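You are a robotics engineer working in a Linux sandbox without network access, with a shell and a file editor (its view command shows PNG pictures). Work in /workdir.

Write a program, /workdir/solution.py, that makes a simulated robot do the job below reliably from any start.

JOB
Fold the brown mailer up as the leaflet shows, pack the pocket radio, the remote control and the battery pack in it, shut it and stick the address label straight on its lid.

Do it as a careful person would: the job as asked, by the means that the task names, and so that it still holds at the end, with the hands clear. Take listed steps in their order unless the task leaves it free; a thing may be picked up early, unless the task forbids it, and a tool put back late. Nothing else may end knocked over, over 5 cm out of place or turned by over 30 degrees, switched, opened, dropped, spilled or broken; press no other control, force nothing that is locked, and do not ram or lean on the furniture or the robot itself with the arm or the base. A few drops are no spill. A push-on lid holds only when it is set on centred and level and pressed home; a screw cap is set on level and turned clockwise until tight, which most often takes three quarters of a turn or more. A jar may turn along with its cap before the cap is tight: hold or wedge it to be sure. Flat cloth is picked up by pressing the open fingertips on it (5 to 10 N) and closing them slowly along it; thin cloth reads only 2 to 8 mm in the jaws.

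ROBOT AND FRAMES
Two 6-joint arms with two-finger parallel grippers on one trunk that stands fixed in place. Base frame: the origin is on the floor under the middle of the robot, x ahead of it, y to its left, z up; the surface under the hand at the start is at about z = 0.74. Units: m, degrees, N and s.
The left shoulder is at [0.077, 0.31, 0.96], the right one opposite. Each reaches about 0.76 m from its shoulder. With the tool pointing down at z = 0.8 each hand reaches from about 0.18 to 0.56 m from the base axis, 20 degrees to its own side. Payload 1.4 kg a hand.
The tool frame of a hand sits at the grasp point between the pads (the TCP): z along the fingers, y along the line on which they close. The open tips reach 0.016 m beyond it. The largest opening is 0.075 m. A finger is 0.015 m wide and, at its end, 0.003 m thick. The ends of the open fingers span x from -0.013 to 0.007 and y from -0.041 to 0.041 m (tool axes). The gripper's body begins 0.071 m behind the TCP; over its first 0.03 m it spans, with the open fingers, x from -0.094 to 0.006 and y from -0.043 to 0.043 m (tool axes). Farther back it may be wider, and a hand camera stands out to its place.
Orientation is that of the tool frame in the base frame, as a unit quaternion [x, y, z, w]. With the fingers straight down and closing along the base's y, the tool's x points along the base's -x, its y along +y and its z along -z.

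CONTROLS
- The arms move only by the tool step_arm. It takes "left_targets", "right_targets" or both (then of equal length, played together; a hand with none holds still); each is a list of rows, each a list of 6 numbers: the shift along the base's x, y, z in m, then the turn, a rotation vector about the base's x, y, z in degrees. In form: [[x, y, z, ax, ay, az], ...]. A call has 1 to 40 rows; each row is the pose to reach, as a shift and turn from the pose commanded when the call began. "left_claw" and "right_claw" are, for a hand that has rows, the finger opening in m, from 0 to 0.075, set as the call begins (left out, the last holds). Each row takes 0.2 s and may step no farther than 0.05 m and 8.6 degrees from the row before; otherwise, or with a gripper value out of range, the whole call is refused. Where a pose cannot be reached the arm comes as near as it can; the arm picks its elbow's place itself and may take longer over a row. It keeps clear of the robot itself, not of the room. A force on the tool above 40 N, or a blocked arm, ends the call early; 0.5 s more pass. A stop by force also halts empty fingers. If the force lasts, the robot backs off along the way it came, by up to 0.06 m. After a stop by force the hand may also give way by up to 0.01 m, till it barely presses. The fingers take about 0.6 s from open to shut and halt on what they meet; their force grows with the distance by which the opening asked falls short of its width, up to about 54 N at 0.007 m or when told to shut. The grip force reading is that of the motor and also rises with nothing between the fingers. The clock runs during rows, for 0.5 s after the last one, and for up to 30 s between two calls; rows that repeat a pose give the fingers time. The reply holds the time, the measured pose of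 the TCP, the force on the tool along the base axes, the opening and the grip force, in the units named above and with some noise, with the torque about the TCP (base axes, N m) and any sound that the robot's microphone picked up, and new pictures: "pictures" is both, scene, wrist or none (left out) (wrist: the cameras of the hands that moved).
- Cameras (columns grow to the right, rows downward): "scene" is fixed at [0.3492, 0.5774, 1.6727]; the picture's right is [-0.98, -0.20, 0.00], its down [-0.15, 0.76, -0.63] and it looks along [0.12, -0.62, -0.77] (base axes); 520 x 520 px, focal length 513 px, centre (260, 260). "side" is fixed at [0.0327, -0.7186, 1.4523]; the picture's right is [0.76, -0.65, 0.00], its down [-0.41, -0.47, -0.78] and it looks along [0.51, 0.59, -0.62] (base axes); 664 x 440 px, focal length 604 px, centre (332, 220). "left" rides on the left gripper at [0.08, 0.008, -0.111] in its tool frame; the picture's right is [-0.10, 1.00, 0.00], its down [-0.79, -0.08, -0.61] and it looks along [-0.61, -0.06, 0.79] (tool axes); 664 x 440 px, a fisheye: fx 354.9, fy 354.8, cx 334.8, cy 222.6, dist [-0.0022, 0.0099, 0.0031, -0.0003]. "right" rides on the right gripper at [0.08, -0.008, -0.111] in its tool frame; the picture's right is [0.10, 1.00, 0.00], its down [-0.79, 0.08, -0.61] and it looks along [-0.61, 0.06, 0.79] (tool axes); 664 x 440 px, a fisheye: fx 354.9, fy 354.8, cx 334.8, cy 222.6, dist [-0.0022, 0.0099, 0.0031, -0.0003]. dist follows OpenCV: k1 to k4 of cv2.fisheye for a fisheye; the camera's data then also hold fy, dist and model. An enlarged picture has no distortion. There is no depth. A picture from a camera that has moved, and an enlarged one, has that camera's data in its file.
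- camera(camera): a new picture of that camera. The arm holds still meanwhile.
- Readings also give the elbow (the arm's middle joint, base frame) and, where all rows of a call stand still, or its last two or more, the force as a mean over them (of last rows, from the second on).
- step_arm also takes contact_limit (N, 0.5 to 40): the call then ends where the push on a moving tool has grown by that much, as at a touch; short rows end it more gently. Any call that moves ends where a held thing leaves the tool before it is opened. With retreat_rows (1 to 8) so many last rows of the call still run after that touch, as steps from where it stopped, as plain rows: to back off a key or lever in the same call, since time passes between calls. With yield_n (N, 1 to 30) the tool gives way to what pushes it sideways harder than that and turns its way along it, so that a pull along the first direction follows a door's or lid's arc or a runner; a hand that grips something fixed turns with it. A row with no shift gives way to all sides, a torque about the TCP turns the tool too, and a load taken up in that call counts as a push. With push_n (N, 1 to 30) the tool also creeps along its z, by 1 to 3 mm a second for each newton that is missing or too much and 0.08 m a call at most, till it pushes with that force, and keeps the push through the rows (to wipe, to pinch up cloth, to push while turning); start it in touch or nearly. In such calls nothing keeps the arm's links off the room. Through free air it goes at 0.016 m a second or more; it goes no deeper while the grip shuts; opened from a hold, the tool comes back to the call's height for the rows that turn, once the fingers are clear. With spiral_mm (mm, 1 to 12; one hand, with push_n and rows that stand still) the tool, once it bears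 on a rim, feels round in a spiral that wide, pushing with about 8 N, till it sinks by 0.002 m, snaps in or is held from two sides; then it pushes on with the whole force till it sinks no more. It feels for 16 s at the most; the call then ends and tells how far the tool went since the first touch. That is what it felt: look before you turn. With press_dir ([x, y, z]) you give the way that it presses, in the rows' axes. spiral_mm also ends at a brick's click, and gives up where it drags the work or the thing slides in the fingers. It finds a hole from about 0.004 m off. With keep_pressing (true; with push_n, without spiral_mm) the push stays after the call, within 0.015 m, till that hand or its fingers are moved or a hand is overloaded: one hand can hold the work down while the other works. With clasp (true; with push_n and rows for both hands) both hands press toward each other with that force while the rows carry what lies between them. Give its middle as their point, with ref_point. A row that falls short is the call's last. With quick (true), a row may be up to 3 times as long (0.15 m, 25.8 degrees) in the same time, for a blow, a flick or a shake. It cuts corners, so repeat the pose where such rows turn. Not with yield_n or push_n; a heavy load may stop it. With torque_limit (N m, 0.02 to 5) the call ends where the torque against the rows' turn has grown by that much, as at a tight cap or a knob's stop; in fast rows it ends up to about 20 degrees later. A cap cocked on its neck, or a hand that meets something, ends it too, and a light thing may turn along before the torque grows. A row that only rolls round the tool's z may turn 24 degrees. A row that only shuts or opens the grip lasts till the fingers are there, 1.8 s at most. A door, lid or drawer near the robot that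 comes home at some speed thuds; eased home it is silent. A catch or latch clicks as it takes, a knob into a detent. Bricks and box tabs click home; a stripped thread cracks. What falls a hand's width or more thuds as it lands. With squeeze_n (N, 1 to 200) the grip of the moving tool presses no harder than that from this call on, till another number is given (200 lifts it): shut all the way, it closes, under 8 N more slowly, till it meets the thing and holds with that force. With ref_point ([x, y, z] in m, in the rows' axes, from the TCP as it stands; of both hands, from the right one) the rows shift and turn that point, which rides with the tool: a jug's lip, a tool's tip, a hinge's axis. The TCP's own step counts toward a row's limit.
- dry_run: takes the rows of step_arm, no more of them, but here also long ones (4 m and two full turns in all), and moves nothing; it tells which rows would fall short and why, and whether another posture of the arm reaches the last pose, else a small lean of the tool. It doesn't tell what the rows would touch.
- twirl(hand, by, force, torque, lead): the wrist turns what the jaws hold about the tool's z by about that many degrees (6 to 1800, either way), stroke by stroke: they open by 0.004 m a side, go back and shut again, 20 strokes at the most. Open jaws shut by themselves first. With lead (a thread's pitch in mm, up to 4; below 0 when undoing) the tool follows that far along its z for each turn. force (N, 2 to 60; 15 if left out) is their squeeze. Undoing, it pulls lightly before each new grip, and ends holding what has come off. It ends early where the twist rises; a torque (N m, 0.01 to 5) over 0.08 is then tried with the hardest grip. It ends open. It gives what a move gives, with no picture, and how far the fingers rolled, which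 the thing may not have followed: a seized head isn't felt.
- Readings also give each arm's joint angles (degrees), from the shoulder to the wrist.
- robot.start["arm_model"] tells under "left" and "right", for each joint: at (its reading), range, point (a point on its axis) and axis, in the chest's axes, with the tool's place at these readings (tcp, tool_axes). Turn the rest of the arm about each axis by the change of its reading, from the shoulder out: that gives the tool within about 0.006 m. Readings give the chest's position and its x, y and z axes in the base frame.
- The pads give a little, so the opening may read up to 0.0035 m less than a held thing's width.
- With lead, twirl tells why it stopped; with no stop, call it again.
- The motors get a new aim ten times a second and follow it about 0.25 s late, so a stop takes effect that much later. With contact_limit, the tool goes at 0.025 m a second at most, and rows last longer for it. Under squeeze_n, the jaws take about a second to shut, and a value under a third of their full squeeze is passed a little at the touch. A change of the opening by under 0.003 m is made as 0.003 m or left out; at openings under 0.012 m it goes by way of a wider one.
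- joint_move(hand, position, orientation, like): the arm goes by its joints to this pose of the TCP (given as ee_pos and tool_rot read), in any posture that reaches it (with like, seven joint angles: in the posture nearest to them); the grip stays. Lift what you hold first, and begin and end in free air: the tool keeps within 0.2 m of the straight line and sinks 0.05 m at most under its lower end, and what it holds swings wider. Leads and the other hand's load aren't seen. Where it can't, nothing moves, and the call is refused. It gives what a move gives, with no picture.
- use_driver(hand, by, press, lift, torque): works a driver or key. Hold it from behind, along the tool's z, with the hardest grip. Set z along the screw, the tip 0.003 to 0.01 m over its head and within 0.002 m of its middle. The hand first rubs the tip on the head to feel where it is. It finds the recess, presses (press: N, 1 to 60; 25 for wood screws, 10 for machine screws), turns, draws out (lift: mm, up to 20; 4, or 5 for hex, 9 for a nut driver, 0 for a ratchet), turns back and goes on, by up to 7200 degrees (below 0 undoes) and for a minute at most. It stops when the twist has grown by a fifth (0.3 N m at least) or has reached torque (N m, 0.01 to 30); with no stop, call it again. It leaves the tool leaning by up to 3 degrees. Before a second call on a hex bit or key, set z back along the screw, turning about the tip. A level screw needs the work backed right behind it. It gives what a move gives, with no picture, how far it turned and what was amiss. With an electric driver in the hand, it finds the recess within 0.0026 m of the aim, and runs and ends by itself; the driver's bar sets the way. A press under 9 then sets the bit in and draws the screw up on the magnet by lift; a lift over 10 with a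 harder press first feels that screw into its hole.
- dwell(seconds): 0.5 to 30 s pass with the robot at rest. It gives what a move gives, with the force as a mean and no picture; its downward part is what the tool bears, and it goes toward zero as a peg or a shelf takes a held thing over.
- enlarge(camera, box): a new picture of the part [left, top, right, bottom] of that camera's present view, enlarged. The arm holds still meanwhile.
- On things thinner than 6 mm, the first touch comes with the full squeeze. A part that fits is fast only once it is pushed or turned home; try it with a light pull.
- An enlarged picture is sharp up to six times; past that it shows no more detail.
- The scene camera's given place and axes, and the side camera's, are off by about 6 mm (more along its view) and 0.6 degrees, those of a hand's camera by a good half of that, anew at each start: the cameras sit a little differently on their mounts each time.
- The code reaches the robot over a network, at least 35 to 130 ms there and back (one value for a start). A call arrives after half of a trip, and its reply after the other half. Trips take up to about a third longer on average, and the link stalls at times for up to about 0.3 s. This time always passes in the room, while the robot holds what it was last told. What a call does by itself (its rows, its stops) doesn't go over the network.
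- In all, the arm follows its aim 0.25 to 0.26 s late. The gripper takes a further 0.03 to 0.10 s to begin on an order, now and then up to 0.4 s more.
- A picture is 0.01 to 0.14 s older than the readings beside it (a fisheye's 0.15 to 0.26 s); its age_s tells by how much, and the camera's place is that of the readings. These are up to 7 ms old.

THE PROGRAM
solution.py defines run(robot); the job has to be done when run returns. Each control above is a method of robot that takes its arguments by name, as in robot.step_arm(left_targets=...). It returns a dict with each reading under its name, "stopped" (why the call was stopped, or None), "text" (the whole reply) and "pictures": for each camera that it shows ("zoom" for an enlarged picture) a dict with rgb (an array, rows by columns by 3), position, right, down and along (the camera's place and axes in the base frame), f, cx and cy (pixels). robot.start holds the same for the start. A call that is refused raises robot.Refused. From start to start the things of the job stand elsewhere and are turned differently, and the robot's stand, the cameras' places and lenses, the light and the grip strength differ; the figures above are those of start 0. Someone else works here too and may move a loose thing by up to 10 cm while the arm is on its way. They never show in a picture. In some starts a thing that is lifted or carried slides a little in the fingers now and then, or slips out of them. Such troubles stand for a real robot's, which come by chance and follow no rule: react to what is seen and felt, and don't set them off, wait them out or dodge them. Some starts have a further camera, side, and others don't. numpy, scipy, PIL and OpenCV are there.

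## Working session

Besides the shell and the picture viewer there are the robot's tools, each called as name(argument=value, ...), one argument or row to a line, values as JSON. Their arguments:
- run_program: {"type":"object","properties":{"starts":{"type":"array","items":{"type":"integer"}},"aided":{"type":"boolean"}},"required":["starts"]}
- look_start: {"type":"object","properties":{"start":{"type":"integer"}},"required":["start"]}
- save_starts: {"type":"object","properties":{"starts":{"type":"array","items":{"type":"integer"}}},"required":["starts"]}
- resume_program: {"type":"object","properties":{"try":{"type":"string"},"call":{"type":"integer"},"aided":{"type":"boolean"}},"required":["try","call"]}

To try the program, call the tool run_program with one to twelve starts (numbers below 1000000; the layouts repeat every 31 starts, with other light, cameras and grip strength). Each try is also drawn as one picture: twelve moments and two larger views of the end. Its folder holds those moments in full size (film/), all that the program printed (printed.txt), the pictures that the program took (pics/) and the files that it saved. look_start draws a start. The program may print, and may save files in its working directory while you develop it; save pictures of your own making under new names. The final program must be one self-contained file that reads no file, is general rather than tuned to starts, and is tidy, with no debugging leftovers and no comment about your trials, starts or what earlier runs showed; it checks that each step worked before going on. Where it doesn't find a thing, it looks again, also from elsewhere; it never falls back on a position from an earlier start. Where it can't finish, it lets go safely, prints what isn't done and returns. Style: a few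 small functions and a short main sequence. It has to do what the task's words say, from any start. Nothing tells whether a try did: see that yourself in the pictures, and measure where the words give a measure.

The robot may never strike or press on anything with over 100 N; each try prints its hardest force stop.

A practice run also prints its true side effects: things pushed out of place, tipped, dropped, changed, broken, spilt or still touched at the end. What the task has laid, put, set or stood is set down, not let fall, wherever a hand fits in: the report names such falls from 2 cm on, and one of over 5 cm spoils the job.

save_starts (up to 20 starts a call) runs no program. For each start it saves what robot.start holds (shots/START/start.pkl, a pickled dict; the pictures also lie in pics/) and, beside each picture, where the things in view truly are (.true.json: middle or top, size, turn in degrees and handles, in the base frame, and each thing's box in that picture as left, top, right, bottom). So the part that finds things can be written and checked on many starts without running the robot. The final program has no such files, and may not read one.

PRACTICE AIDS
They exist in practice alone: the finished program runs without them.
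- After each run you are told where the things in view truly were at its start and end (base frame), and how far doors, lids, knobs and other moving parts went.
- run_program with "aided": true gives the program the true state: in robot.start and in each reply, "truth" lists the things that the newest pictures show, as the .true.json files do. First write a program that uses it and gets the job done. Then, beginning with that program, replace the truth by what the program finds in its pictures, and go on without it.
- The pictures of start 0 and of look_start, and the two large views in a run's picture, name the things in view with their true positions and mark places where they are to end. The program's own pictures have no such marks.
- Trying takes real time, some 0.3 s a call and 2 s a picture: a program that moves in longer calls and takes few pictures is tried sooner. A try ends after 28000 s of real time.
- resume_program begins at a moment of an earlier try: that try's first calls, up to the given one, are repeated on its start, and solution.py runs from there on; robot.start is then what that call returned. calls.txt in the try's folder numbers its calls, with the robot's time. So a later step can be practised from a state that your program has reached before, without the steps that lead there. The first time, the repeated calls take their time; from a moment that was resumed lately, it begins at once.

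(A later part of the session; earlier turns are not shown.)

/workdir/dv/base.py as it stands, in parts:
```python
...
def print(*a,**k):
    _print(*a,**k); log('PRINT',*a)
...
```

View /tmp/wr171.png

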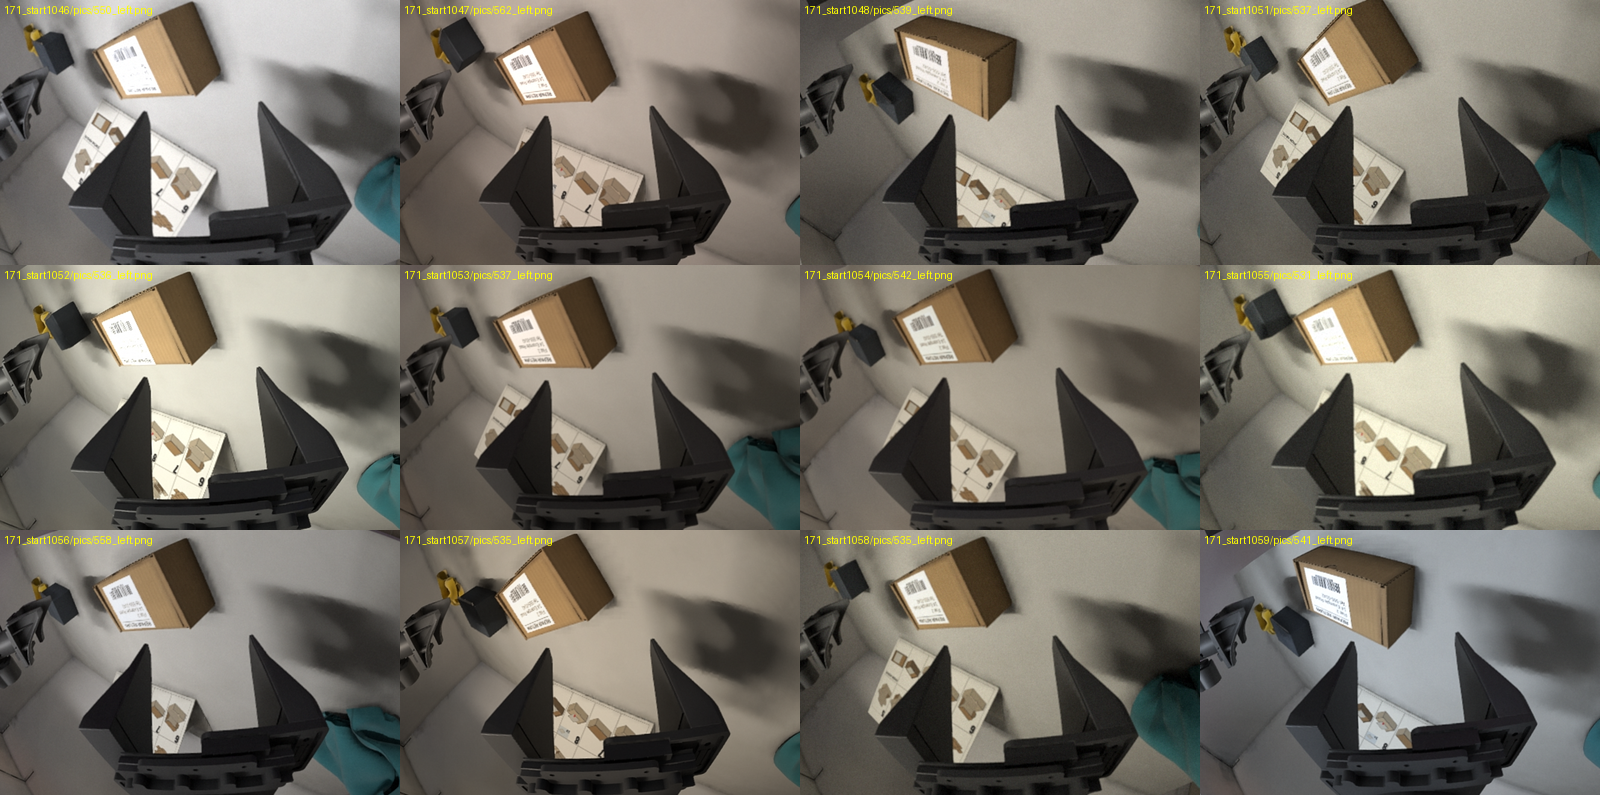

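```bash
cd /workdir && python3 - <<'E'
from PIL import Image, ImageDraw
import glob
M=Image.new('RGB',(6*266,3*176))
for r,s in enumerate((1047,1051,1054)):
    fs=sorted(glob.glob(f'runs/171_start{s}/pics/*_left.png'))
    print(s,[f.split('/')[-1][:3] for f in fs[-26:]])
    for i,f in enumerate(fs[-19:-13]):
        im=Image.open(f).convert('RGB').resize((266,176),Image.LANCZOS)
        ImageDraw.Draw(im).text((4,4),f[9:],fill=(255,255,0))
        M.paste(im,(i*266,r*176))
M.save('/tmp/in171.png')
E
```

```text
1047 ['311', '352', '359', '362', '366', '385', '389', '392', '395', '414', '418', '421', '424', '444', '447', '454', '466', '507', '509', '513', '521', '538', '541', '550', '560', '562']
1051 ['286', '329', '336', '340', '343', '360', '363', '366', '369', '389', '392', '395', '398', '418', '421', '429', '440', '482', '484', '488', '496', '513', '516', '525', '535', '537']
1054 ['291', '332', '339', '342', '346', '365', '369', '372', '375', '395', '398', '401', '404', '424', '427', '434', '446', '488', '490', '494', '501', '519', '522', '530', '540', '542']
```

View /tmp/in171.png

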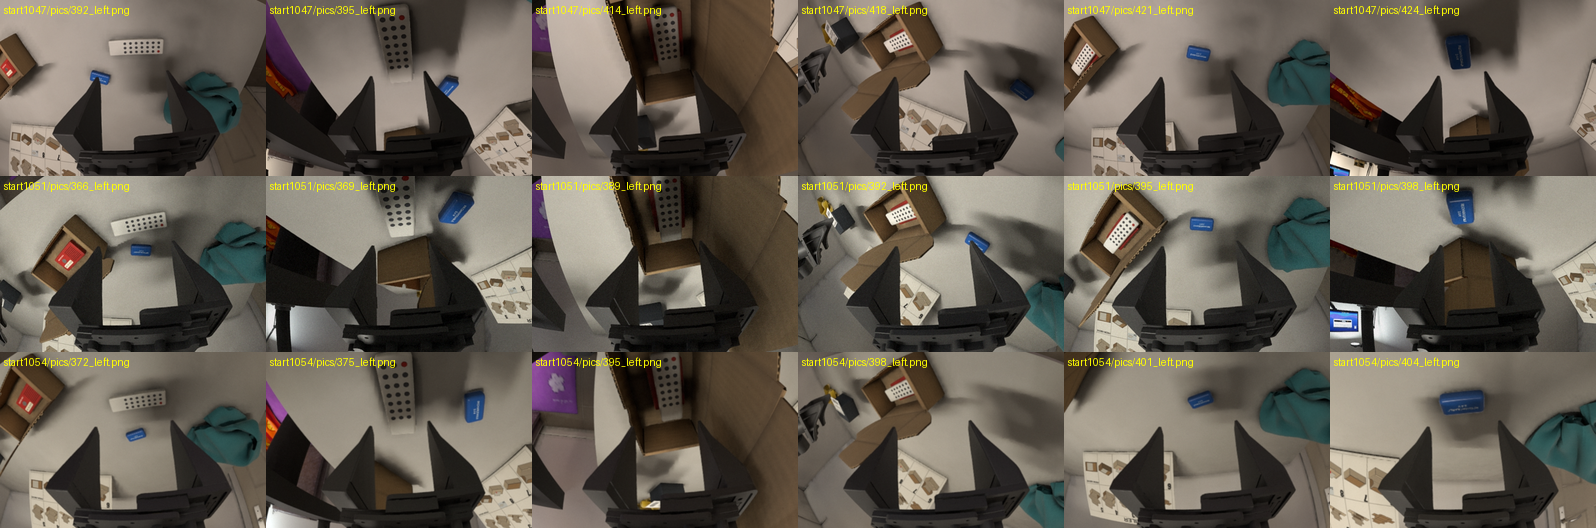

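View /workdir/runs/171_start1047/pics/447_left.png

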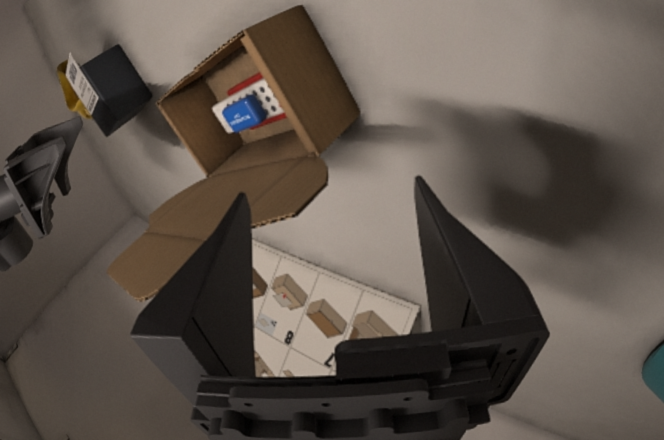

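```bash
cd /workdir && cmp solution.py cand_171.py && cp solution.py final_171.py && rm -rf src_171 && cp -r src src_171 && echo saved
```

```text
saved
```

run_program(
  starts=[1050,1060,1061,1062,1063,1064,1065,1066,1067,1068,1069,1070],
)

```text
start 1050: the program ran to its end; ended at 859 s after 488 calls; force stops 0; side effects: none; picture: runs/172_start1050/film.png
truly, at the start (base frame, m): brown mailer middle [0.314, 0.035, 0.741], turned -102.0 degrees; pocket radio middle [0.297, 0.339, 0.748], turned -110.0 degrees; brown mailer inside top [0.318, 0.034, 0.743], turned -102.0 degrees; remote control middle [0.382, 0.385, 0.748], turned -90.0 degrees; battery pack middle [0.446, 0.337, 0.748], turned -91.0 degrees; address label middle [0.393, -0.326, 0.815], turned -84.0 degrees; brown mailer front wall middle [0.228, 0.053, 0.741], turned to 0.0 degrees (shut 90.0, open 0.0); brown mailer right outer wall middle [0.286, -0.095, 0.741], turned to -0.0 degrees (shut 90.0, open 0.0); brown mailer right front ear middle [0.204, -0.063, 0.741], turned to -0.0 degrees (shut 90.0, open 0.0); brown mailer right wall top middle [0.278, -0.131, 0.741], turned to 0.0 degrees (shut 90.0, open 0.0); brown mailer back wall middle [0.4, 0.016, 0.741], turned to -0.0 degrees (shut 90.0, open 0.0); brown mailer right back ear middle [0.373, -0.1, 0.741], turned to 0.0 degrees (shut 90.0, open 0.0); brown mailer left inner wall middle [0.358, 0.237, 0.741], turned to 0.0 degrees (shut 90.0, open 0.0); brown mailer left wall top middle [0.35, 0.201, 0.741], turned to 0.0 degrees (shut 90.0, open 0.0); brown mailer right inner wall middle [0.27, -0.167, 0.741], turned to 0.0 degrees (shut 90.0, open 0.0); brown mailer left front ear middle [0.254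, 0.169, 0.741], turned to -0.0 degrees (shut 90.0, open 0.0)
truly, at the end (base frame, m): brown mailer middle [0.426, -0.001, 0.741], turned -80.0 degrees; pocket radio middle [0.432, 0.0, 0.751], turned 99.0 degrees; remote control middle [0.431, 0.003, 0.767], turned -81.0 degrees; battery pack middle [0.433, 0.005, 0.782], turned -80.0 degrees; address label middle [0.432, -0.02, 0.809], turned -82.0 degrees; brown mailer left wall top middle [0.41, 0.093, 0.81], turned to 83.6 degrees (shut 90.0, open 0.0); brown mailer right wall top middle [0.442, -0.095, 0.81], turned to 85.8 degrees (shut 90.0, open 0.0); brown mailer right front ear middle [0.412, -0.1, 0.774], turned to 89.5 degrees (shut 90.0, open 0.0); brown mailer left outer wall middle [0.409, 0.096, 0.776], turned to 89.6 degrees (shut 90.0, open 0.0); brown mailer left front ear middle [0.38, 0.087, 0.774], turned to 89.5 degrees (shut 90.0, open 0.0); brown mailer right outer wall middle [0.443, -0.098, 0.776], turned to 89.6 degrees (shut 90.0, open 0.0); brown mailer left lid wing middle [0.413, 0.085, 0.782], turned to 89.1 degrees (shut 90.0, open 0.0); brown mailer left inner wall middle [0.41, 0.089, 0.777], turned to 95.8 degrees (shut 90.0, open 0.0); brown mailer right lid wing middle [0.442, -0.087, 0.782], turned to 88.2 degrees (shut 90.0, open 0.0); brown mailer right inner wall middle [0.441, -0.092, 0.777], turned to 94.5 degrees (shut 90.0, open 0.0); label feeder middle [0.431, -0.322, 0.777], turned -84.0 degrees
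truly, parts that move: brown mailer front wall turns from 90 (shut) to 0 (open) degrees: 0 at the start, -0.6 to 160.7 on the way, 89.3 at the end; brown mailer right outer wall turns from 90 (shut) to 0 (open) degrees: -0 at the start, -1 to 90.4 on the way, 89.6 at the end; brown mailer right front ear turns from 90 (shut) to 0 (open) degrees: -0 at the start, -70.5 to 163.7 on the way, 89.5 at the end; brown mailer right wall top turns from 90 (shut) to 0 (open) degrees: 0 at the start, -1 to 99.5 on the way, 85.8 at the end; brown mailer back wall turns from 90 (shut) to 0 (open) degrees: -0 at the start, -0.2 to 109.7 on the way, 91.1 at the end; brown mailer right back ear turns from 90 (shut) to 0 (open) degrees: 0 at the start, 0 to 146.2 on the way, 89.5 at the end; brown mailer left inner wall turns from 90 (shut) to 0 (open) degrees: 0 at the start, -0.1 to 109.5 on the way, 95.8 at the end; brown mailer left wall top turns from 90 (shut) to 0 (open) degrees: 0 at the start, 0 to 98.8 on the way, 83.6 at the end
the mailer is folded, packed, shut and labelled

start 1060: the program ran to its end; ended at 925 s after 500 calls; force stops 0; side effects: none; picture: runs/172_start1060/film.png
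truly, at the start (base frame, m): brown mailer middle [0.429, -0.142, 0.741], turned -69.0 degrees; pocket radio middle [0.387, 0.153, 0.748], turned -112.0 degrees; brown mailer inside top [0.432, -0.141, 0.743], turned -69.0 degrees; remote control middle [0.477, 0.2, 0.748], turned -95.0 degrees; battery pack middle [0.549, 0.162, 0.748], turned -62.0 degrees; address label middle [0.479, -0.516, 0.815], turned -94.0 degrees; brown mailer front wall middle [0.347, -0.174, 0.741], turned to 0.0 degrees (shut 90.0, open 0.0); brown mailer right front ear middle [0.391, -0.284, 0.741], turned to -0.0 degrees (shut 90.0, open 0.0); brown mailer left front ear middle [0.305, -0.062, 0.741], turned to -0.0 degrees (shut 90.0, open 0.0); brown mailer right outer wall middle [0.476, -0.266, 0.741], turned to -0.0 degrees (shut 90.0, open 0.0); brown mailer right wall top middle [0.49, -0.301, 0.741], turned to 0.0 degrees (shut 90.0, open 0.0); brown mailer left outer wall middle [0.381, -0.018, 0.741], turned to -0.0 degrees (shut 90.0, open 0.0); brown mailer back wall middle [0.511, -0.11, 0.741], turned to -0.0 degrees (shut 90.0, open 0.0); brown mailer right inner wall middle [0.503, -0.335, 0.741], turned to 0.0 degrees (shut 90.0, open 0.0); brown mailer right back ear middle [0.552, -0.222, 0.741], turned to 0.0 degrees (shut 90.0, open 0.0); brown mailer left wall top middle [0.368, 0.016, 0.741], turned to 0.0 degrees (shut 90.0, open 0.0)
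truly, at the end (base frame, m): brown mailer middle [0.421, -0.003, 0.741], turned -71.0 degrees; pocket radio middle [0.426, 0.0, 0.751], turned -70.0 degrees; brown mailer inside top [0.425, -0.002, 0.743], turned -71.0 degrees; remote control middle [0.428, 0.0, 0.767], turned -71.0 degrees; battery pack middle [0.429, 0.001, 0.782], turned -73.0 degrees; address label middle [0.428, -0.021, 0.809], turned -72.0 degrees; brown mailer left wall top middle [0.39, 0.087, 0.81], turned to 83.8 degrees (shut 90.0, open 0.0); brown mailer right wall top middle [0.452, -0.093, 0.81], turned to 83.9 degrees (shut 90.0, open 0.0); brown mailer right front ear middle [0.423, -0.103, 0.774], turned to 89.5 degrees (shut 90.0, open 0.0); brown mailer left outer wall middle [0.389, 0.09, 0.776], turned to 89.6 degrees (shut 90.0, open 0.0); brown mailer left lid wing middle [0.394, 0.08, 0.782], turned to 89.1 degrees (shut 90.0, open 0.0); brown mailer left inner wall middle [0.392, 0.083, 0.777], turned to 95.6 degrees (shut 90.0, open 0.0); brown mailer left back ear middle [0.418, 0.096, 0.774], turned to 89.5 degrees (shut 90.0, open 0.0); brown mailer right outer wall middle [0.453, -0.096, 0.776], turned to 89.6 degrees (shut 90.0, open 0.0); brown mailer left front ear middle [0.362, 0.077, 0.774], turned to 89.5 degrees (shut 90.0, open 0.0); brown mailer right lid wing middle [0.451, -0.085, 0.782], turned to 89.1 degrees (shut 90.0, open 0.0)
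truly, parts that move: brown mailer front wall turns from 90 (shut) to 0 (open) degrees: 0 at the start, -3.3 to 161.6 on the way, 89.3 at the end; brown mailer right front ear turns from 90 (shut) to 0 (open) degrees: -0 at the start, -77 to 164.5 on the way, 89.5 at the end; brown mailer left front ear turns from 90 (shut) to 0 (open) degrees: -0 at the start, -78.9 to 165.2 on the way, 89.5 at the end; brown mailer right outer wall turns from 90 (shut) to 0 (open) degrees: -0 at the start, -0 to 90.4 on the way, 89.6 at the end; brown mailer right wall top turns from 90 (shut) to 0 (open) degrees: 0 at the start, -0.2 to 99 on the way, 83.9 at the end; brown mailer left outer wall turns from 90 (shut) to 0 (open) degrees: -0 at the start, -0 to 90.4 on the way, 89.6 at the end; brown mailer back wall turns from 90 (shut) to 0 (open) degrees: -0 at the start, -0.2 to 111.2 on the way, 91.1 at the end; brown mailer right inner wall turns from 90 (shut) to 0 (open) degrees: 0 at the start, -0.1 to 109.1 on the way, 95.5 at the end
the mailer is folded, packed, shut and labelled

start 1061: the program ran to its end; ended at 878 s after 489 calls; force stops 1, the hardest at 40 N; side effects: none; picture: runs/172_start1061/film.png
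truly, at the start (base frame, m): brown mailer middle [0.378, -0.108, 0.741], turned -119.0 degrees; pocket radio middle [0.345, 0.229, 0.748], turned -86.0 degrees; brown mailer inside top [0.381, -0.11, 0.743], turned -119.0 degrees; remote control middle [0.434, 0.238, 0.748], turned -83.0 degrees; battery pack middle [0.544, 0.21, 0.748], turned -120.0 degrees; address label middle [0.442, -0.45, 0.815], turned -83.0 degrees; brown mailer right front ear middle [0.244, -0.169, 0.741], turned to -0.0 degrees (shut 90.0, open 0.0); brown mailer right outer wall middle [0.313, -0.223, 0.741], turned to -0.0 degrees (shut 90.0, open 0.0); brown mailer front wall middle [0.301, -0.065, 0.741], turned to 0.0 degrees (shut 90.0, open 0.0); brown mailer right wall top middle [0.294, -0.256, 0.741], turned to -0.0 degrees (shut 90.0, open 0.0); brown mailer right inner wall middle [0.276, -0.288, 0.741], turned to 0.0 degrees (shut 90.0, open 0.0); brown mailer right back ear middle [0.395, -0.254, 0.741], turned to 0.0 degrees (shut 90.0, open 0.0); brown mailer back wall middle [0.454, -0.151, 0.741], turned to -0.0 degrees (shut 90.0, open 0.0); brown mailer left front ear middle [0.36, 0.038, 0.741], turned to -0.0 degrees (shut 90.0, open 0.0); brown mailer left outer wall middle [0.442, 0.008, 0.741], turned to -0.0 degrees (shut 90.0, open 0.0); brown mailer right lid wing middle [0.474, -0.291, 0.741], turned to 0.0 degrees (shut 90.0, open 0.0)
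truly, at the end (base frame, m): brown mailer middle [0.424, -0.003, 0.741], turned -71.0 degrees; pocket radio middle [0.43, 0.0, 0.751], turned -71.0 degrees; brown mailer inside top [0.428, -0.002, 0.743], turned -71.0 degrees; remote control middle [0.433, -0.001, 0.767], turned -71.0 degrees; address label middle [0.434, -0.021, 0.809], turned -71.0 degrees; brown mailer left wall top middle [0.393, 0.086, 0.81], turned to 84.9 degrees (shut 90.0, open 0.0); brown mailer right wall top middle [0.456, -0.093, 0.81], turned to 85.5 degrees (shut 90.0, open 0.0); brown mailer left outer wall middle [0.392, 0.09, 0.776], turned to 89.6 degrees (shut 90.0, open 0.0); brown mailer right front ear middle [0.427, -0.103, 0.774], turned to 89.5 degrees (shut 90.0, open 0.0); brown mailer left lid wing middle [0.397, 0.08, 0.782], turned to 89.1 degrees (shut 90.0, open 0.0); brown mailer left back ear middle [0.421, 0.096, 0.774], turned to 89.5 degrees (shut 90.0, open 0.0); brown mailer left inner wall middle [0.394, 0.083, 0.777], turned to 94.5 degrees (shut 90.0, open 0.0); brown mailer left front ear middle [0.364, 0.076, 0.774], turned to 89.5 degrees (shut 90.0, open 0.0); brown mailer right outer wall middle [0.457, -0.096, 0.776], turned to 89.6 degrees (shut 90.0, open 0.0); brown mailer right lid wing middle [0.455, -0.085, 0.782], turned to 89.1 degrees (shut 90.0, open 0.0); brown mailer right inner wall middle [0.454, -0.09, 0.777], turned to 93.9 degrees (shut 90.0, open 0.0)
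truly, parts that move: brown mailer right front ear turns from 90 (shut) to 0 (open) degrees: -0 at the start, -73.3 to 164.9 on the way, 89.5 at the end; brown mailer right outer wall turns from 90 (shut) to 0 (open) degrees: -0 at the start, -0 to 90.4 on the way, 89.6 at the end; brown mailer front wall turns from 90 (shut) to 0 (open) degrees: 0 at the start, -2.9 to 161.1 on the way, 89.3 at the end; brown mailer right wall top turns from 90 (shut) to 0 (open) degrees: -0 at the start, -0.2 to 99.5 on the way, 85.5 at the end; brown mailer right inner wall turns from 90 (shut) to 0 (open) degrees: 0 at the start, -0.2 to 110.3 on the way, 93.9 at the end; brown mailer right back ear turns from 90 (shut) to 0 (open) degrees: 0 at the start, 0 to 146.1 on the way, 89.5 at the end; brown mailer back wall turns from 90 (shut) to 0 (open) degrees: -0 at the start, -0.1 to 110.9 on the way, 91.1 at the end; brown mailer left front ear turns from 90 (shut) to 0 (open) degrees: -0 at the start, -77.9 to 164.2 on the way, 89.5 at the end
raise_walls: stopped in row 2 (right hand): the force on the tool passed its limit at 40 N (the readings are from after the stop); the commanded pose is now the measured one
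the mailer is folded, packed, shut and labelled

start 1062: the program ran to its end; ended at 848 s after 473 calls; force stops 0; side effects: none; picture: runs/172_start1062/film.png
truly, at the start (base frame, m): brown mailer middle [0.412, 0.006, 0.741], turned -97.0 degrees; pocket radio middle [0.314, 0.32, 0.748], turned -84.0 degrees; brown mailer inside top [0.416, 0.005, 0.743], turned -97.0 degrees; remote control middle [0.417, 0.363, 0.748], turned -92.0 degrees; battery pack middle [0.484, 0.338, 0.748], turned -85.0 degrees; address label middle [0.462, -0.326, 0.815], turned -75.0 degrees; brown mailer right front ear middle [0.311, -0.101, 0.741], turned to -0.0 degrees (shut 90.0, open 0.0); brown mailer right outer wall middle [0.395, -0.125, 0.741], turned to -0.0 degrees (shut 90.0, open 0.0); brown mailer front wall middle [0.325, 0.017, 0.741], turned to 0.0 degrees (shut 90.0, open 0.0); brown mailer right wall top middle [0.391, -0.163, 0.741], turned to 0.0 degrees (shut 90.0, open 0.0); brown mailer right inner wall middle [0.386, -0.199, 0.741], turned to 0.0 degrees (shut 90.0, open 0.0); brown mailer right back ear middle [0.483, -0.123, 0.741], turned to 0.0 degrees (shut 90.0, open 0.0); brown mailer left inner wall middle [0.438, 0.211, 0.741], turned to 0.0 degrees (shut 90.0, open 0.0); brown mailer left front ear middle [0.341, 0.135, 0.741], turned to -0.0 degrees (shut 90.0, open 0.0); brown mailer left wall top middle [0.433, 0.174, 0.741], turned to 0.0 degrees (shut 90.0, open 0.0); brown mailer back wall middle [0.499, -0.005, 0.741], turned to -0.0 degrees (shut 90.0, open 0.0)
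truly, at the end (base frame, m): brown mailer middle [0.433, -0.005, 0.741], turned -71.0 degrees; pocket radio middle [0.439, 0.001, 0.751], turned -70.0 degrees; brown mailer inside top [0.437, -0.004, 0.743], turned -71.0 degrees; remote control middle [0.441, -0.001, 0.767], turned -72.0 degrees; address label middle [0.437, -0.021, 0.809], turned -72.0 degrees; brown mailer left wall top middle [0.402, 0.085, 0.81], turned to 84.6 degrees (shut 90.0, open 0.0); brown mailer right wall top middle [0.464, -0.095, 0.81], turned to 85.0 degrees (shut 90.0, open 0.0); brown mailer right front ear middle [0.436, -0.105, 0.774], turned to 89.5 degrees (shut 90.0, open 0.0); brown mailer left outer wall middle [0.401, 0.088, 0.776], turned to 89.6 degrees (shut 90.0, open 0.0); brown mailer left lid wing middle [0.406, 0.078, 0.782], turned to 89.1 degrees (shut 90.0, open 0.0); brown mailer left inner wall middle [0.404, 0.082, 0.777], turned to 94.8 degrees (shut 90.0, open 0.0); brown mailer left back ear middle [0.43, 0.095, 0.774], turned to 89.5 degrees (shut 90.0, open 0.0); brown mailer right outer wall middle [0.466, -0.098, 0.776], turned to 89.6 degrees (shut 90.0, open 0.0); brown mailer left front ear middle [0.374, 0.075, 0.774], turned to 89.5 degrees (shut 90.0, open 0.0); brown mailer right lid wing middle [0.463, -0.087, 0.782], turned to 89.1 degrees (shut 90.0, open 0.0); brown mailer right inner wall middle [0.463, -0.091, 0.777], turned to 94.4 degrees (shut 90.0, open 0.0)
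truly, parts that move: brown mailer right front ear turns from 90 (shut) to 0 (open) degrees: -0 at the start, -70.7 to 163.7 on the way, 89.5 at the end; brown mailer right outer wall turns from 90 (shut) to 0 (open) degrees: -0 at the start, -0 to 90.4 on the way, 89.6 at the end; brown mailer front wall turns from 90 (shut) to 0 (open) degrees: 0 at the start, -2.4 to 160.7 on the way, 89.3 at the end; brown mailer right wall top turns from 90 (shut) to 0 (open) degrees: 0 at the start, -0.9 to 99.5 on the way, 85 at the end; brown mailer right inner wall turns from 90 (shut) to 0 (open) degrees: 0 at the start, -0.8 to 107.6 on the way, 94.4 at the end; brown mailer right back ear turns from 90 (shut) to 0 (open) degrees: 0 at the start, 0 to 149.7 on the way, 89.5 at the end; brown mailer left inner wall turns from 90 (shut) to 0 (open) degrees: 0 at the start, -0.1 to 109.8 on the way, 94.8 at the end; brown mailer left front ear turns from 90 (shut) to 0 (open) degrees: -0 at the start, -76.4 to 164.8 on the way, 89.5 at the end
the mailer is folded, packed, shut and labelled

start 1063: the program ran to its end; ended at 928 s after 522 calls; force stops 0; side effects: none; picture: runs/172_start1063/film.png
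truly, at the start (base frame, m): brown mailer middle [0.421, -0.152, 0.741], turned -131.0 degrees; pocket radio middle [0.346, 0.181, 0.748], turned -77.0 degrees; brown mailer inside top [0.425, -0.155, 0.743], turned -131.0 degrees; remote control middle [0.424, 0.21, 0.748], turned -97.0 degrees; battery pack middle [0.535, 0.143, 0.748], turned -104.0 degrees; address label middle [0.469, -0.514, 0.815], turned -72.0 degrees; brown mailer right front ear middle [0.278, -0.185, 0.741], turned to -0.0 degrees (shut 90.0, open 0.0); brown mailer front wall middle [0.355, -0.094, 0.741], turned to 0.0 degrees (shut 90.0, open 0.0); brown mailer right outer wall middle [0.334, -0.252, 0.741], turned to -0.0 degrees (shut 90.0, open 0.0); brown mailer right wall top middle [0.31, -0.28, 0.741], turned to 0.0 degrees (shut 90.0, open 0.0); brown mailer right back ear middle [0.408, -0.299, 0.741], turned to 0.0 degrees (shut 90.0, open 0.0); brown mailer back wall middle [0.488, -0.21, 0.741], turned to -0.0 degrees (shut 90.0, open 0.0); brown mailer left front ear middle [0.435, -0.006, 0.741], turned to -0.0 degrees (shut 90.0, open 0.0); brown mailer right inner wall middle [0.286, -0.308, 0.741], turned to 0.0 degrees (shut 90.0, open 0.0); brown mailer left outer wall middle [0.509, -0.052, 0.741], turned to -0.0 degrees (shut 90.0, open 0.0); brown mailer left back ear middle [0.565, -0.12, 0.741], turned to 0.0 degrees (shut 90.0, open 0.0)
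truly, at the end (base frame, m): brown mailer middle [0.432, -0.007, 0.741], turned -61.0 degrees; pocket radio middle [0.437, -0.007, 0.751], turned -61.0 degrees; brown mailer inside top [0.435, -0.005, 0.743], turned -61.0 degrees; remote control middle [0.436, 0.0, 0.767], turned -61.0 degrees; battery pack middle [0.439, -0.002, 0.782], turned -67.0 degrees; address label middle [0.439, -0.028, 0.809], turned -63.0 degrees; brown mailer left wall top middle [0.386, 0.077, 0.81], turned to 85.5 degrees (shut 90.0, open 0.0); brown mailer right wall top middle [0.478, -0.09, 0.81], turned to 83.3 degrees (shut 90.0, open 0.0); brown mailer right front ear middle [0.451, -0.104, 0.774], turned to 89.5 degrees (shut 90.0, open 0.0); brown mailer left back ear middle [0.411, 0.091, 0.774], turned to 89.5 degrees (shut 90.0, open 0.0); brown mailer left outer wall middle [0.384, 0.08, 0.776], turned to 89.6 degrees (shut 90.0, open 0.0); brown mailer left lid wing middle [0.391, 0.071, 0.782], turned to 89.1 degrees (shut 90.0, open 0.0); brown mailer left inner wall middle [0.388, 0.073, 0.777], turned to 93.8 degrees (shut 90.0, open 0.0); brown mailer right outer wall middle [0.479, -0.093, 0.776], turned to 89.6 degrees (shut 90.0, open 0.0); brown mailer right lid wing middle [0.475, -0.082, 0.782], turned to 89.1 degrees (shut 90.0, open 0.0); brown mailer right inner wall middle [0.476, -0.086, 0.777], turned to 96.1 degrees (shut 90.0, open 0.0)
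truly, parts that move: brown mailer right front ear turns from 90 (shut) to 0 (open) degrees: -0 at the start, -73.3 to 164.2 on the way, 89.5 at the end; brown mailer front wall turns from 90 (shut) to 0 (open) degrees: 0 at the start, -2.5 to 161.2 on the way, 89.3 at the end; brown mailer right outer wall turns from 90 (shut) to 0 (open) degrees: -0 at the start, -0 to 90.4 on the way, 89.6 at the end; brown mailer right wall top turns from 90 (shut) to 0 (open) degrees: 0 at the start, -0.1 to 99.5 on the way, 83.3 at the end; brown mailer right back ear turns from 90 (shut) to 0 (open) degrees: 0 at the start, 0 to 153.3 on the way, 89.5 at the end; brown mailer back wall turns from 90 (shut) to 0 (open) degrees: -0 at the start, -0.2 to 110.5 on the way, 91.1 at the end; brown mailer left front ear turns from 90 (shut) to 0 (open) degrees: -0 at the start, -78.1 to 164.5 on the way, 89.5 at the end; brown mailer right inner wall turns from 90 (shut) to 0 (open) degrees: 0 at the start, -0.1 to 110.9 on the way, 96.1 at the end
pack: the battery pack slipped from the fingers
the mailer is folded, packed, shut and labelled

start 1064: the program ran to its end; ended at 917 s after 504 calls; force stops 0; side effects: none; picture: runs/172_start1064/film.png
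truly, at the start (base frame, m): brown mailer middle [0.421, -0.069, 0.741], turned -112.0 degrees; pocket radio middle [0.367, 0.249, 0.748], turned -88.0 degrees; brown mailer inside top [0.424, -0.071, 0.743], turned -112.0 degrees; remote control middle [0.514, 0.334, 0.748], turned -117.0 degrees; battery pack middle [0.56, 0.215, 0.748], turned -98.0 degrees; address label middle [0.522, -0.373, 0.815], turned -107.0 degrees; brown mailer right front ear middle [0.296, -0.148, 0.741], turned to -0.0 degrees (shut 90.0, open 0.0); brown mailer right outer wall middle [0.372, -0.192, 0.741], turned to -0.0 degrees (shut 90.0, open 0.0); brown mailer left front ear middle [0.384, 0.073, 0.741], turned to -0.0 degrees (shut 90.0, open 0.0); brown mailer right wall top middle [0.358, -0.227, 0.741], turned to 0.0 degrees (shut 90.0, open 0.0); brown mailer front wall middle [0.339, -0.037, 0.741], turned to 0.0 degrees (shut 90.0, open 0.0); brown mailer right inner wall middle [0.344, -0.261, 0.741], turned to 0.0 degrees (shut 90.0, open 0.0); brown mailer right back ear middle [0.457, -0.212, 0.741], turned to 0.0 degrees (shut 90.0, open 0.0); brown mailer left outer wall middle [0.47, 0.054, 0.741], turned to -0.0 degrees (shut 90.0, open 0.0); brown mailer left wall top middle [0.483, 0.088, 0.741], turned to 0.0 degrees (shut 90.0, open 0.0); brown mailer left inner wall middle [0.497, 0.123, 0.741], turned to 0.0 degrees (shut 90.0, open 0.0)
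truly, at the end (base frame, m): brown mailer middle [0.43, 0.002, 0.741], turned -70.0 degrees; brown mailer inside top [0.434, 0.003, 0.743], turned -70.0 degrees; remote control middle [0.435, 0.0, 0.767], turned 110.0 degrees; battery pack middle [0.434, 0.007, 0.782], turned -68.0 degrees; address label middle [0.436, -0.018, 0.809], turned -71.0 degrees; brown mailer left wall top middle [0.398, 0.091, 0.81], turned to 84.3 degrees (shut 90.0, open 0.0); brown mailer right wall top middle [0.462, -0.088, 0.81], turned to 84.1 degrees (shut 90.0, open 0.0); brown mailer right front ear middle [0.433, -0.098, 0.774], turned to 89.5 degrees (shut 90.0, open 0.0); brown mailer left outer wall middle [0.397, 0.094, 0.776], turned to 89.6 degrees (shut 90.0, open 0.0); brown mailer left lid wing middle [0.402, 0.084, 0.782], turned to 89.1 degrees (shut 90.0, open 0.0); brown mailer left inner wall middle [0.399, 0.088, 0.777], turned to 95.1 degrees (shut 90.0, open 0.0); brown mailer left back ear middle [0.425, 0.101, 0.774], turned to 89.5 degrees (shut 90.0, open 0.0); brown mailer left front ear middle [0.369, 0.081, 0.774], turned to 89.5 degrees (shut 90.0, open 0.0); brown mailer right outer wall middle [0.463, -0.091, 0.776], turned to 89.6 degrees (shut 90.0, open 0.0); brown mailer right lid wing middle [0.461, -0.08, 0.782], turned to 89.1 degrees (shut 90.0, open 0.0); brown mailer right inner wall middle [0.461, -0.084, 0.777], turned to 95.3 degrees (shut 90.0, open 0.0)
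truly, parts that move: brown mailer right front ear turns from 90 (shut) to 0 (open) degrees: -0 at the start, -71.2 to 163.8 on the way, 89.5 at the end; brown mailer right outer wall turns from 90 (shut) to 0 (open) degrees: -0 at the start, -0 to 90.4 on the way, 89.6 at the end; brown mailer left front ear turns from 90 (shut) to 0 (open) degrees: -0 at the start, -76.7 to 164.8 on the way, 89.5 at the end; brown mailer right wall top turns from 90 (shut) to 0 (open) degrees: 0 at the start, -1 to 99.5 on the way, 84.1 at the end; brown mailer front wall turns from 90 (shut) to 0 (open) degrees: 0 at the start, -2.7 to 160.8 on the way, 89.3 at the end; brown mailer right inner wall turns from 90 (shut) to 0 (open) degrees: 0 at the start, -0.8 to 110.7 on the way, 95.3 at the end; brown mailer right back ear turns from 90 (shut) to 0 (open) degrees: 0 at the start, 0 to 149.9 on the way, 89.5 at the end; brown mailer left outer wall turns from 90 (shut) to 0 (open) degrees: -0 at the start, -0 to 90.4 on the way, 89.6 at the end
pack: a finger came down on the remote control
the mailer is folded, packed, shut and labelled

start 1065: the program ran to its end; ended at 880 s after 478 calls; force stops 0; side effects: none; picture: runs/172_start1065/film.png
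truly, at the start (base frame, m): brown mailer middle [0.466, -0.055, 0.741], turned -100.0 degrees; pocket radio middle [0.404, 0.333, 0.748], turned -87.0 degrees; brown mailer inside top [0.47, -0.056, 0.743], turned -100.0 degrees; remote control middle [0.49, 0.34, 0.748], turned -94.0 degrees; battery pack middle [0.57, 0.271, 0.748], turned -62.0 degrees; address label middle [0.533, -0.378, 0.815], turned -61.0 degrees; brown mailer left front ear middle [0.402, 0.077, 0.741], turned to -0.0 degrees (shut 90.0, open 0.0); brown mailer left inner wall middle [0.503, 0.148, 0.741], turned to 0.0 degrees (shut 90.0, open 0.0); brown mailer left wall top middle [0.497, 0.112, 0.741], turned to 0.0 degrees (shut 90.0, open 0.0); brown mailer right inner wall middle [0.428, -0.258, 0.741], turned to 0.0 degrees (shut 90.0, open 0.0); brown mailer left outer wall middle [0.49, 0.075, 0.741], turned to -0.0 degrees (shut 90.0, open 0.0); brown mailer right wall top middle [0.435, -0.222, 0.741], turned to 0.0 degrees (shut 90.0, open 0.0); label feeder middle [0.565, -0.36, 0.777], turned -61.0 degrees; brown mailer front wall middle [0.379, -0.039, 0.741], turned to 0.0 degrees (shut 90.0, open 0.0); duster middle [0.545, -0.572, 0.761], its own corners [[0.621, -0.52, 0.741], [0.626, -0.598, 0.741], [0.47, -0.607, 0.741], [0.574, -0.53, 0.768]], 23% lying open; brown mailer right front ear middle [0.359, -0.156, 0.741], turned to -0.0 degrees (shut 90.0, open 0.0)
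truly, at the end (base frame, m): brown mailer middle [0.428, 0.001, 0.741], turned -70.0 degrees; pocket radio middle [0.435, 0.007, 0.751], turned -69.0 degrees; brown mailer inside top [0.432, 0.002, 0.743], turned -70.0 degrees; remote control middle [0.436, 0.005, 0.767], turned -70.0 degrees; battery pack middle [0.434, 0.006, 0.782], turned -70.0 degrees; address label middle [0.437, -0.021, 0.809], turned -70.0 degrees; brown mailer left wall top middle [0.395, 0.09, 0.81], turned to 83.8 degrees (shut 90.0, open 0.0); brown mailer right wall top middle [0.461, -0.089, 0.81], turned to 83.4 degrees (shut 90.0, open 0.0); brown mailer left outer wall middle [0.394, 0.093, 0.776], turned to 89.6 degrees (shut 90.0, open 0.0); brown mailer left lid wing middle [0.4, 0.084, 0.782], turned to 89.1 degrees (shut 90.0, open 0.0); brown mailer right front ear middle [0.432, -0.099, 0.774], turned to 89.5 degrees (shut 90.0, open 0.0); brown mailer left inner wall middle [0.397, 0.087, 0.777], turned to 95.6 degrees (shut 90.0, open 0.0); brown mailer left back ear middle [0.423, 0.1, 0.774], turned to 89.5 degrees (shut 90.0, open 0.0); brown mailer left front ear middle [0.367, 0.08, 0.774], turned to 89.5 degrees (shut 90.0, open 0.0); brown mailer right outer wall middle [0.462, -0.092, 0.776], turned to 89.6 degrees (shut 90.0, open 0.0); brown mailer right lid wing middle [0.459, -0.081, 0.782], turned to 89.1 degrees (shut 90.0, open 0.0)
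truly, parts that move: brown mailer left front ear turns from 90 (shut) to 0 (open) degrees: -0 at the start, -77.4 to 164.2 on the way, 89.5 at the end; brown mailer left inner wall turns from 90 (shut) to 0 (open) degrees: 0 at the start, -0.1 to 110.3 on the way, 95.6 at the end; brown mailer left wall top turns from 90 (shut) to 0 (open) degrees: 0 at the start, -0.1 to 98.6 on the way, 83.8 at the end; brown mailer right inner wall turns from 90 (shut) to 0 (open) degrees: 0 at the start, -0.3 to 111.1 on the way, 95.9 at the end; brown mailer left outer wall turns from 90 (shut) to 0 (open) degrees: -0 at the start, -0 to 90.4 on the way, 89.6 at the end; brown mailer right wall top turns from 90 (shut) to 0 (open) degrees: 0 at the start, -0.2 to 99.5 on the way, 83.4 at the end; brown mailer front wall turns from 90 (shut) to 0 (open) degrees: 0 at the start, -4.7 to 161 on the way, 89.3 at the end; brown mailer right front ear turns from 90 (shut) to 0 (open) degrees: -0 at the start, -72.8 to 164.3 on the way, 89.5 at the end
the mailer is folded, packed, shut and labelled

start 1066: the program ran to its end; ended at 858 s after 482 calls; force stops 0; side effects: none; picture: runs/172_start1066/film.png
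truly, at the start (base frame, m): brown mailer middle [0.339, -0.135, 0.741], turned -74.0 degrees; pocket radio middle [0.257, 0.16, 0.748], turned -88.0 degrees; brown mailer inside top [0.343, -0.134, 0.743], turned -74.0 degrees; remote control middle [0.415, 0.179, 0.748], turned -83.0 degrees; battery pack middle [0.474, 0.138, 0.748], turned -89.0 degrees; address label middle [0.444, -0.49, 0.815], turned -90.0 degrees; brown mailer right front ear middle [0.289, -0.274, 0.741], turned to -0.0 degrees (shut 90.0, open 0.0); brown mailer right outer wall middle [0.376, -0.262, 0.741], turned to -0.0 degrees (shut 90.0, open 0.0); brown mailer right wall top middle [0.386, -0.298, 0.741], turned to 0.0 degrees (shut 90.0, open 0.0); brown mailer front wall middle [0.255, -0.16, 0.741], turned to 0.0 degrees (shut 90.0, open 0.0); brown mailer right inner wall middle [0.397, -0.334, 0.741], turned to 0.0 degrees (shut 90.0, open 0.0); brown mailer right back ear middle [0.455, -0.225, 0.741], turned to 0.0 degrees (shut 90.0, open 0.0); brown mailer back wall middle [0.424, -0.111, 0.741], turned to -0.0 degrees (shut 90.0, open 0.0); teal shorts middle [0.539, 0.459, 0.776], its own corners (two of the hem, then the upper outer ends) [[0.489, 0.471, 0.741], [0.495, 0.353, 0.741], [0.605, 0.341, 0.744], [0.627, 0.49, 0.742]], the middle of its top edge [0.559, 0.383, 0.741], 18% lying open; brown mailer left front ear middle [0.223, -0.045, 0.741], turned to -0.0 degrees (shut 90.0, open 0.0); brown mailer right lid wing middle [0.538, -0.194, 0.741], turned to 0.0 degrees (shut 90.0, open 0.0)
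truly, at the end (base frame, m): brown mailer middle [0.429, 0.002, 0.741], turned -70.0 degrees; pocket radio middle [0.436, 0.003, 0.751], turned -71.0 degrees; brown mailer inside top [0.433, 0.003, 0.743], turned -70.0 degrees; remote control middle [0.436, 0.006, 0.767], turned -71.0 degrees; battery pack middle [0.437, 0.005, 0.782], turned -70.0 degrees; address label middle [0.436, -0.014, 0.809], turned -71.0 degrees; brown mailer left wall top middle [0.397, 0.091, 0.81], turned to 83.7 degrees (shut 90.0, open 0.0); brown mailer right wall top middle [0.462, -0.088, 0.81], turned to 84.3 degrees (shut 90.0, open 0.0); brown mailer right front ear middle [0.433, -0.098, 0.774], turned to 89.5 degrees (shut 90.0, open 0.0); brown mailer left outer wall middle [0.396, 0.094, 0.776], turned to 89.6 degrees (shut 90.0, open 0.0); brown mailer left lid wing middle [0.401, 0.084, 0.782], turned to 89.1 degrees (shut 90.0, open 0.0); brown mailer left back ear middle [0.425, 0.101, 0.774], turned to 89.5 degrees (shut 90.0, open 0.0); brown mailer left inner wall middle [0.398, 0.088, 0.777], turned to 95.7 degrees (shut 90.0, open 0.0); brown mailer right outer wall middle [0.463, -0.091, 0.776], turned to 89.6 degrees (shut 90.0, open 0.0); brown mailer right lid wing middle [0.461, -0.08, 0.782], turned to 89.1 degrees (shut 90.0, open 0.0); brown mailer right inner wall middle [0.46, -0.084, 0.777], turned to 95.1 degrees (shut 90.0, open 0.0)
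truly, parts that move: brown mailer right front ear turns from 90 (shut) to 0 (open) degrees: -0 at the start, -74.6 to 164.7 on the way, 89.5 at the end; brown mailer right outer wall turns from 90 (shut) to 0 (open) degrees: -0 at the start, -0.1 to 90.4 on the way, 89.6 at the end; brown mailer right wall top turns from 90 (shut) to 0 (open) degrees: 0 at the start, -0.2 to 99.3 on the way, 84.3 at the end; brown mailer front wall turns from 90 (shut) to 0 (open) degrees: 0 at the start, -2 to 161.4 on the way, 89.3 at the end; brown mailer right inner wall turns from 90 (shut) to 0 (open) degrees: 0 at the start, -0.2 to 109.1 on the way, 95.1 at the end; brown mailer right back ear turns from 90 (shut) to 0 (open) degrees: 0 at the start, 0 to 147.9 on the way, 89.5 at the end; brown mailer back wall turns from 90 (shut) to 0 (open) degrees: -0 at the start, -0.2 to 109.7 on the way, 91.1 at the end; brown mailer left front ear turns from 90 (shut) to 0 (open) degrees: -0 at the start, -78.7 to 164.9 on the way, 89.5 at the end
the mailer is folded, packed, shut and labelled

start 1067: the program ran to its end; ended at 908 s after 492 calls; force stops 0; side effects: none; picture: runs/172_start1067/film.png
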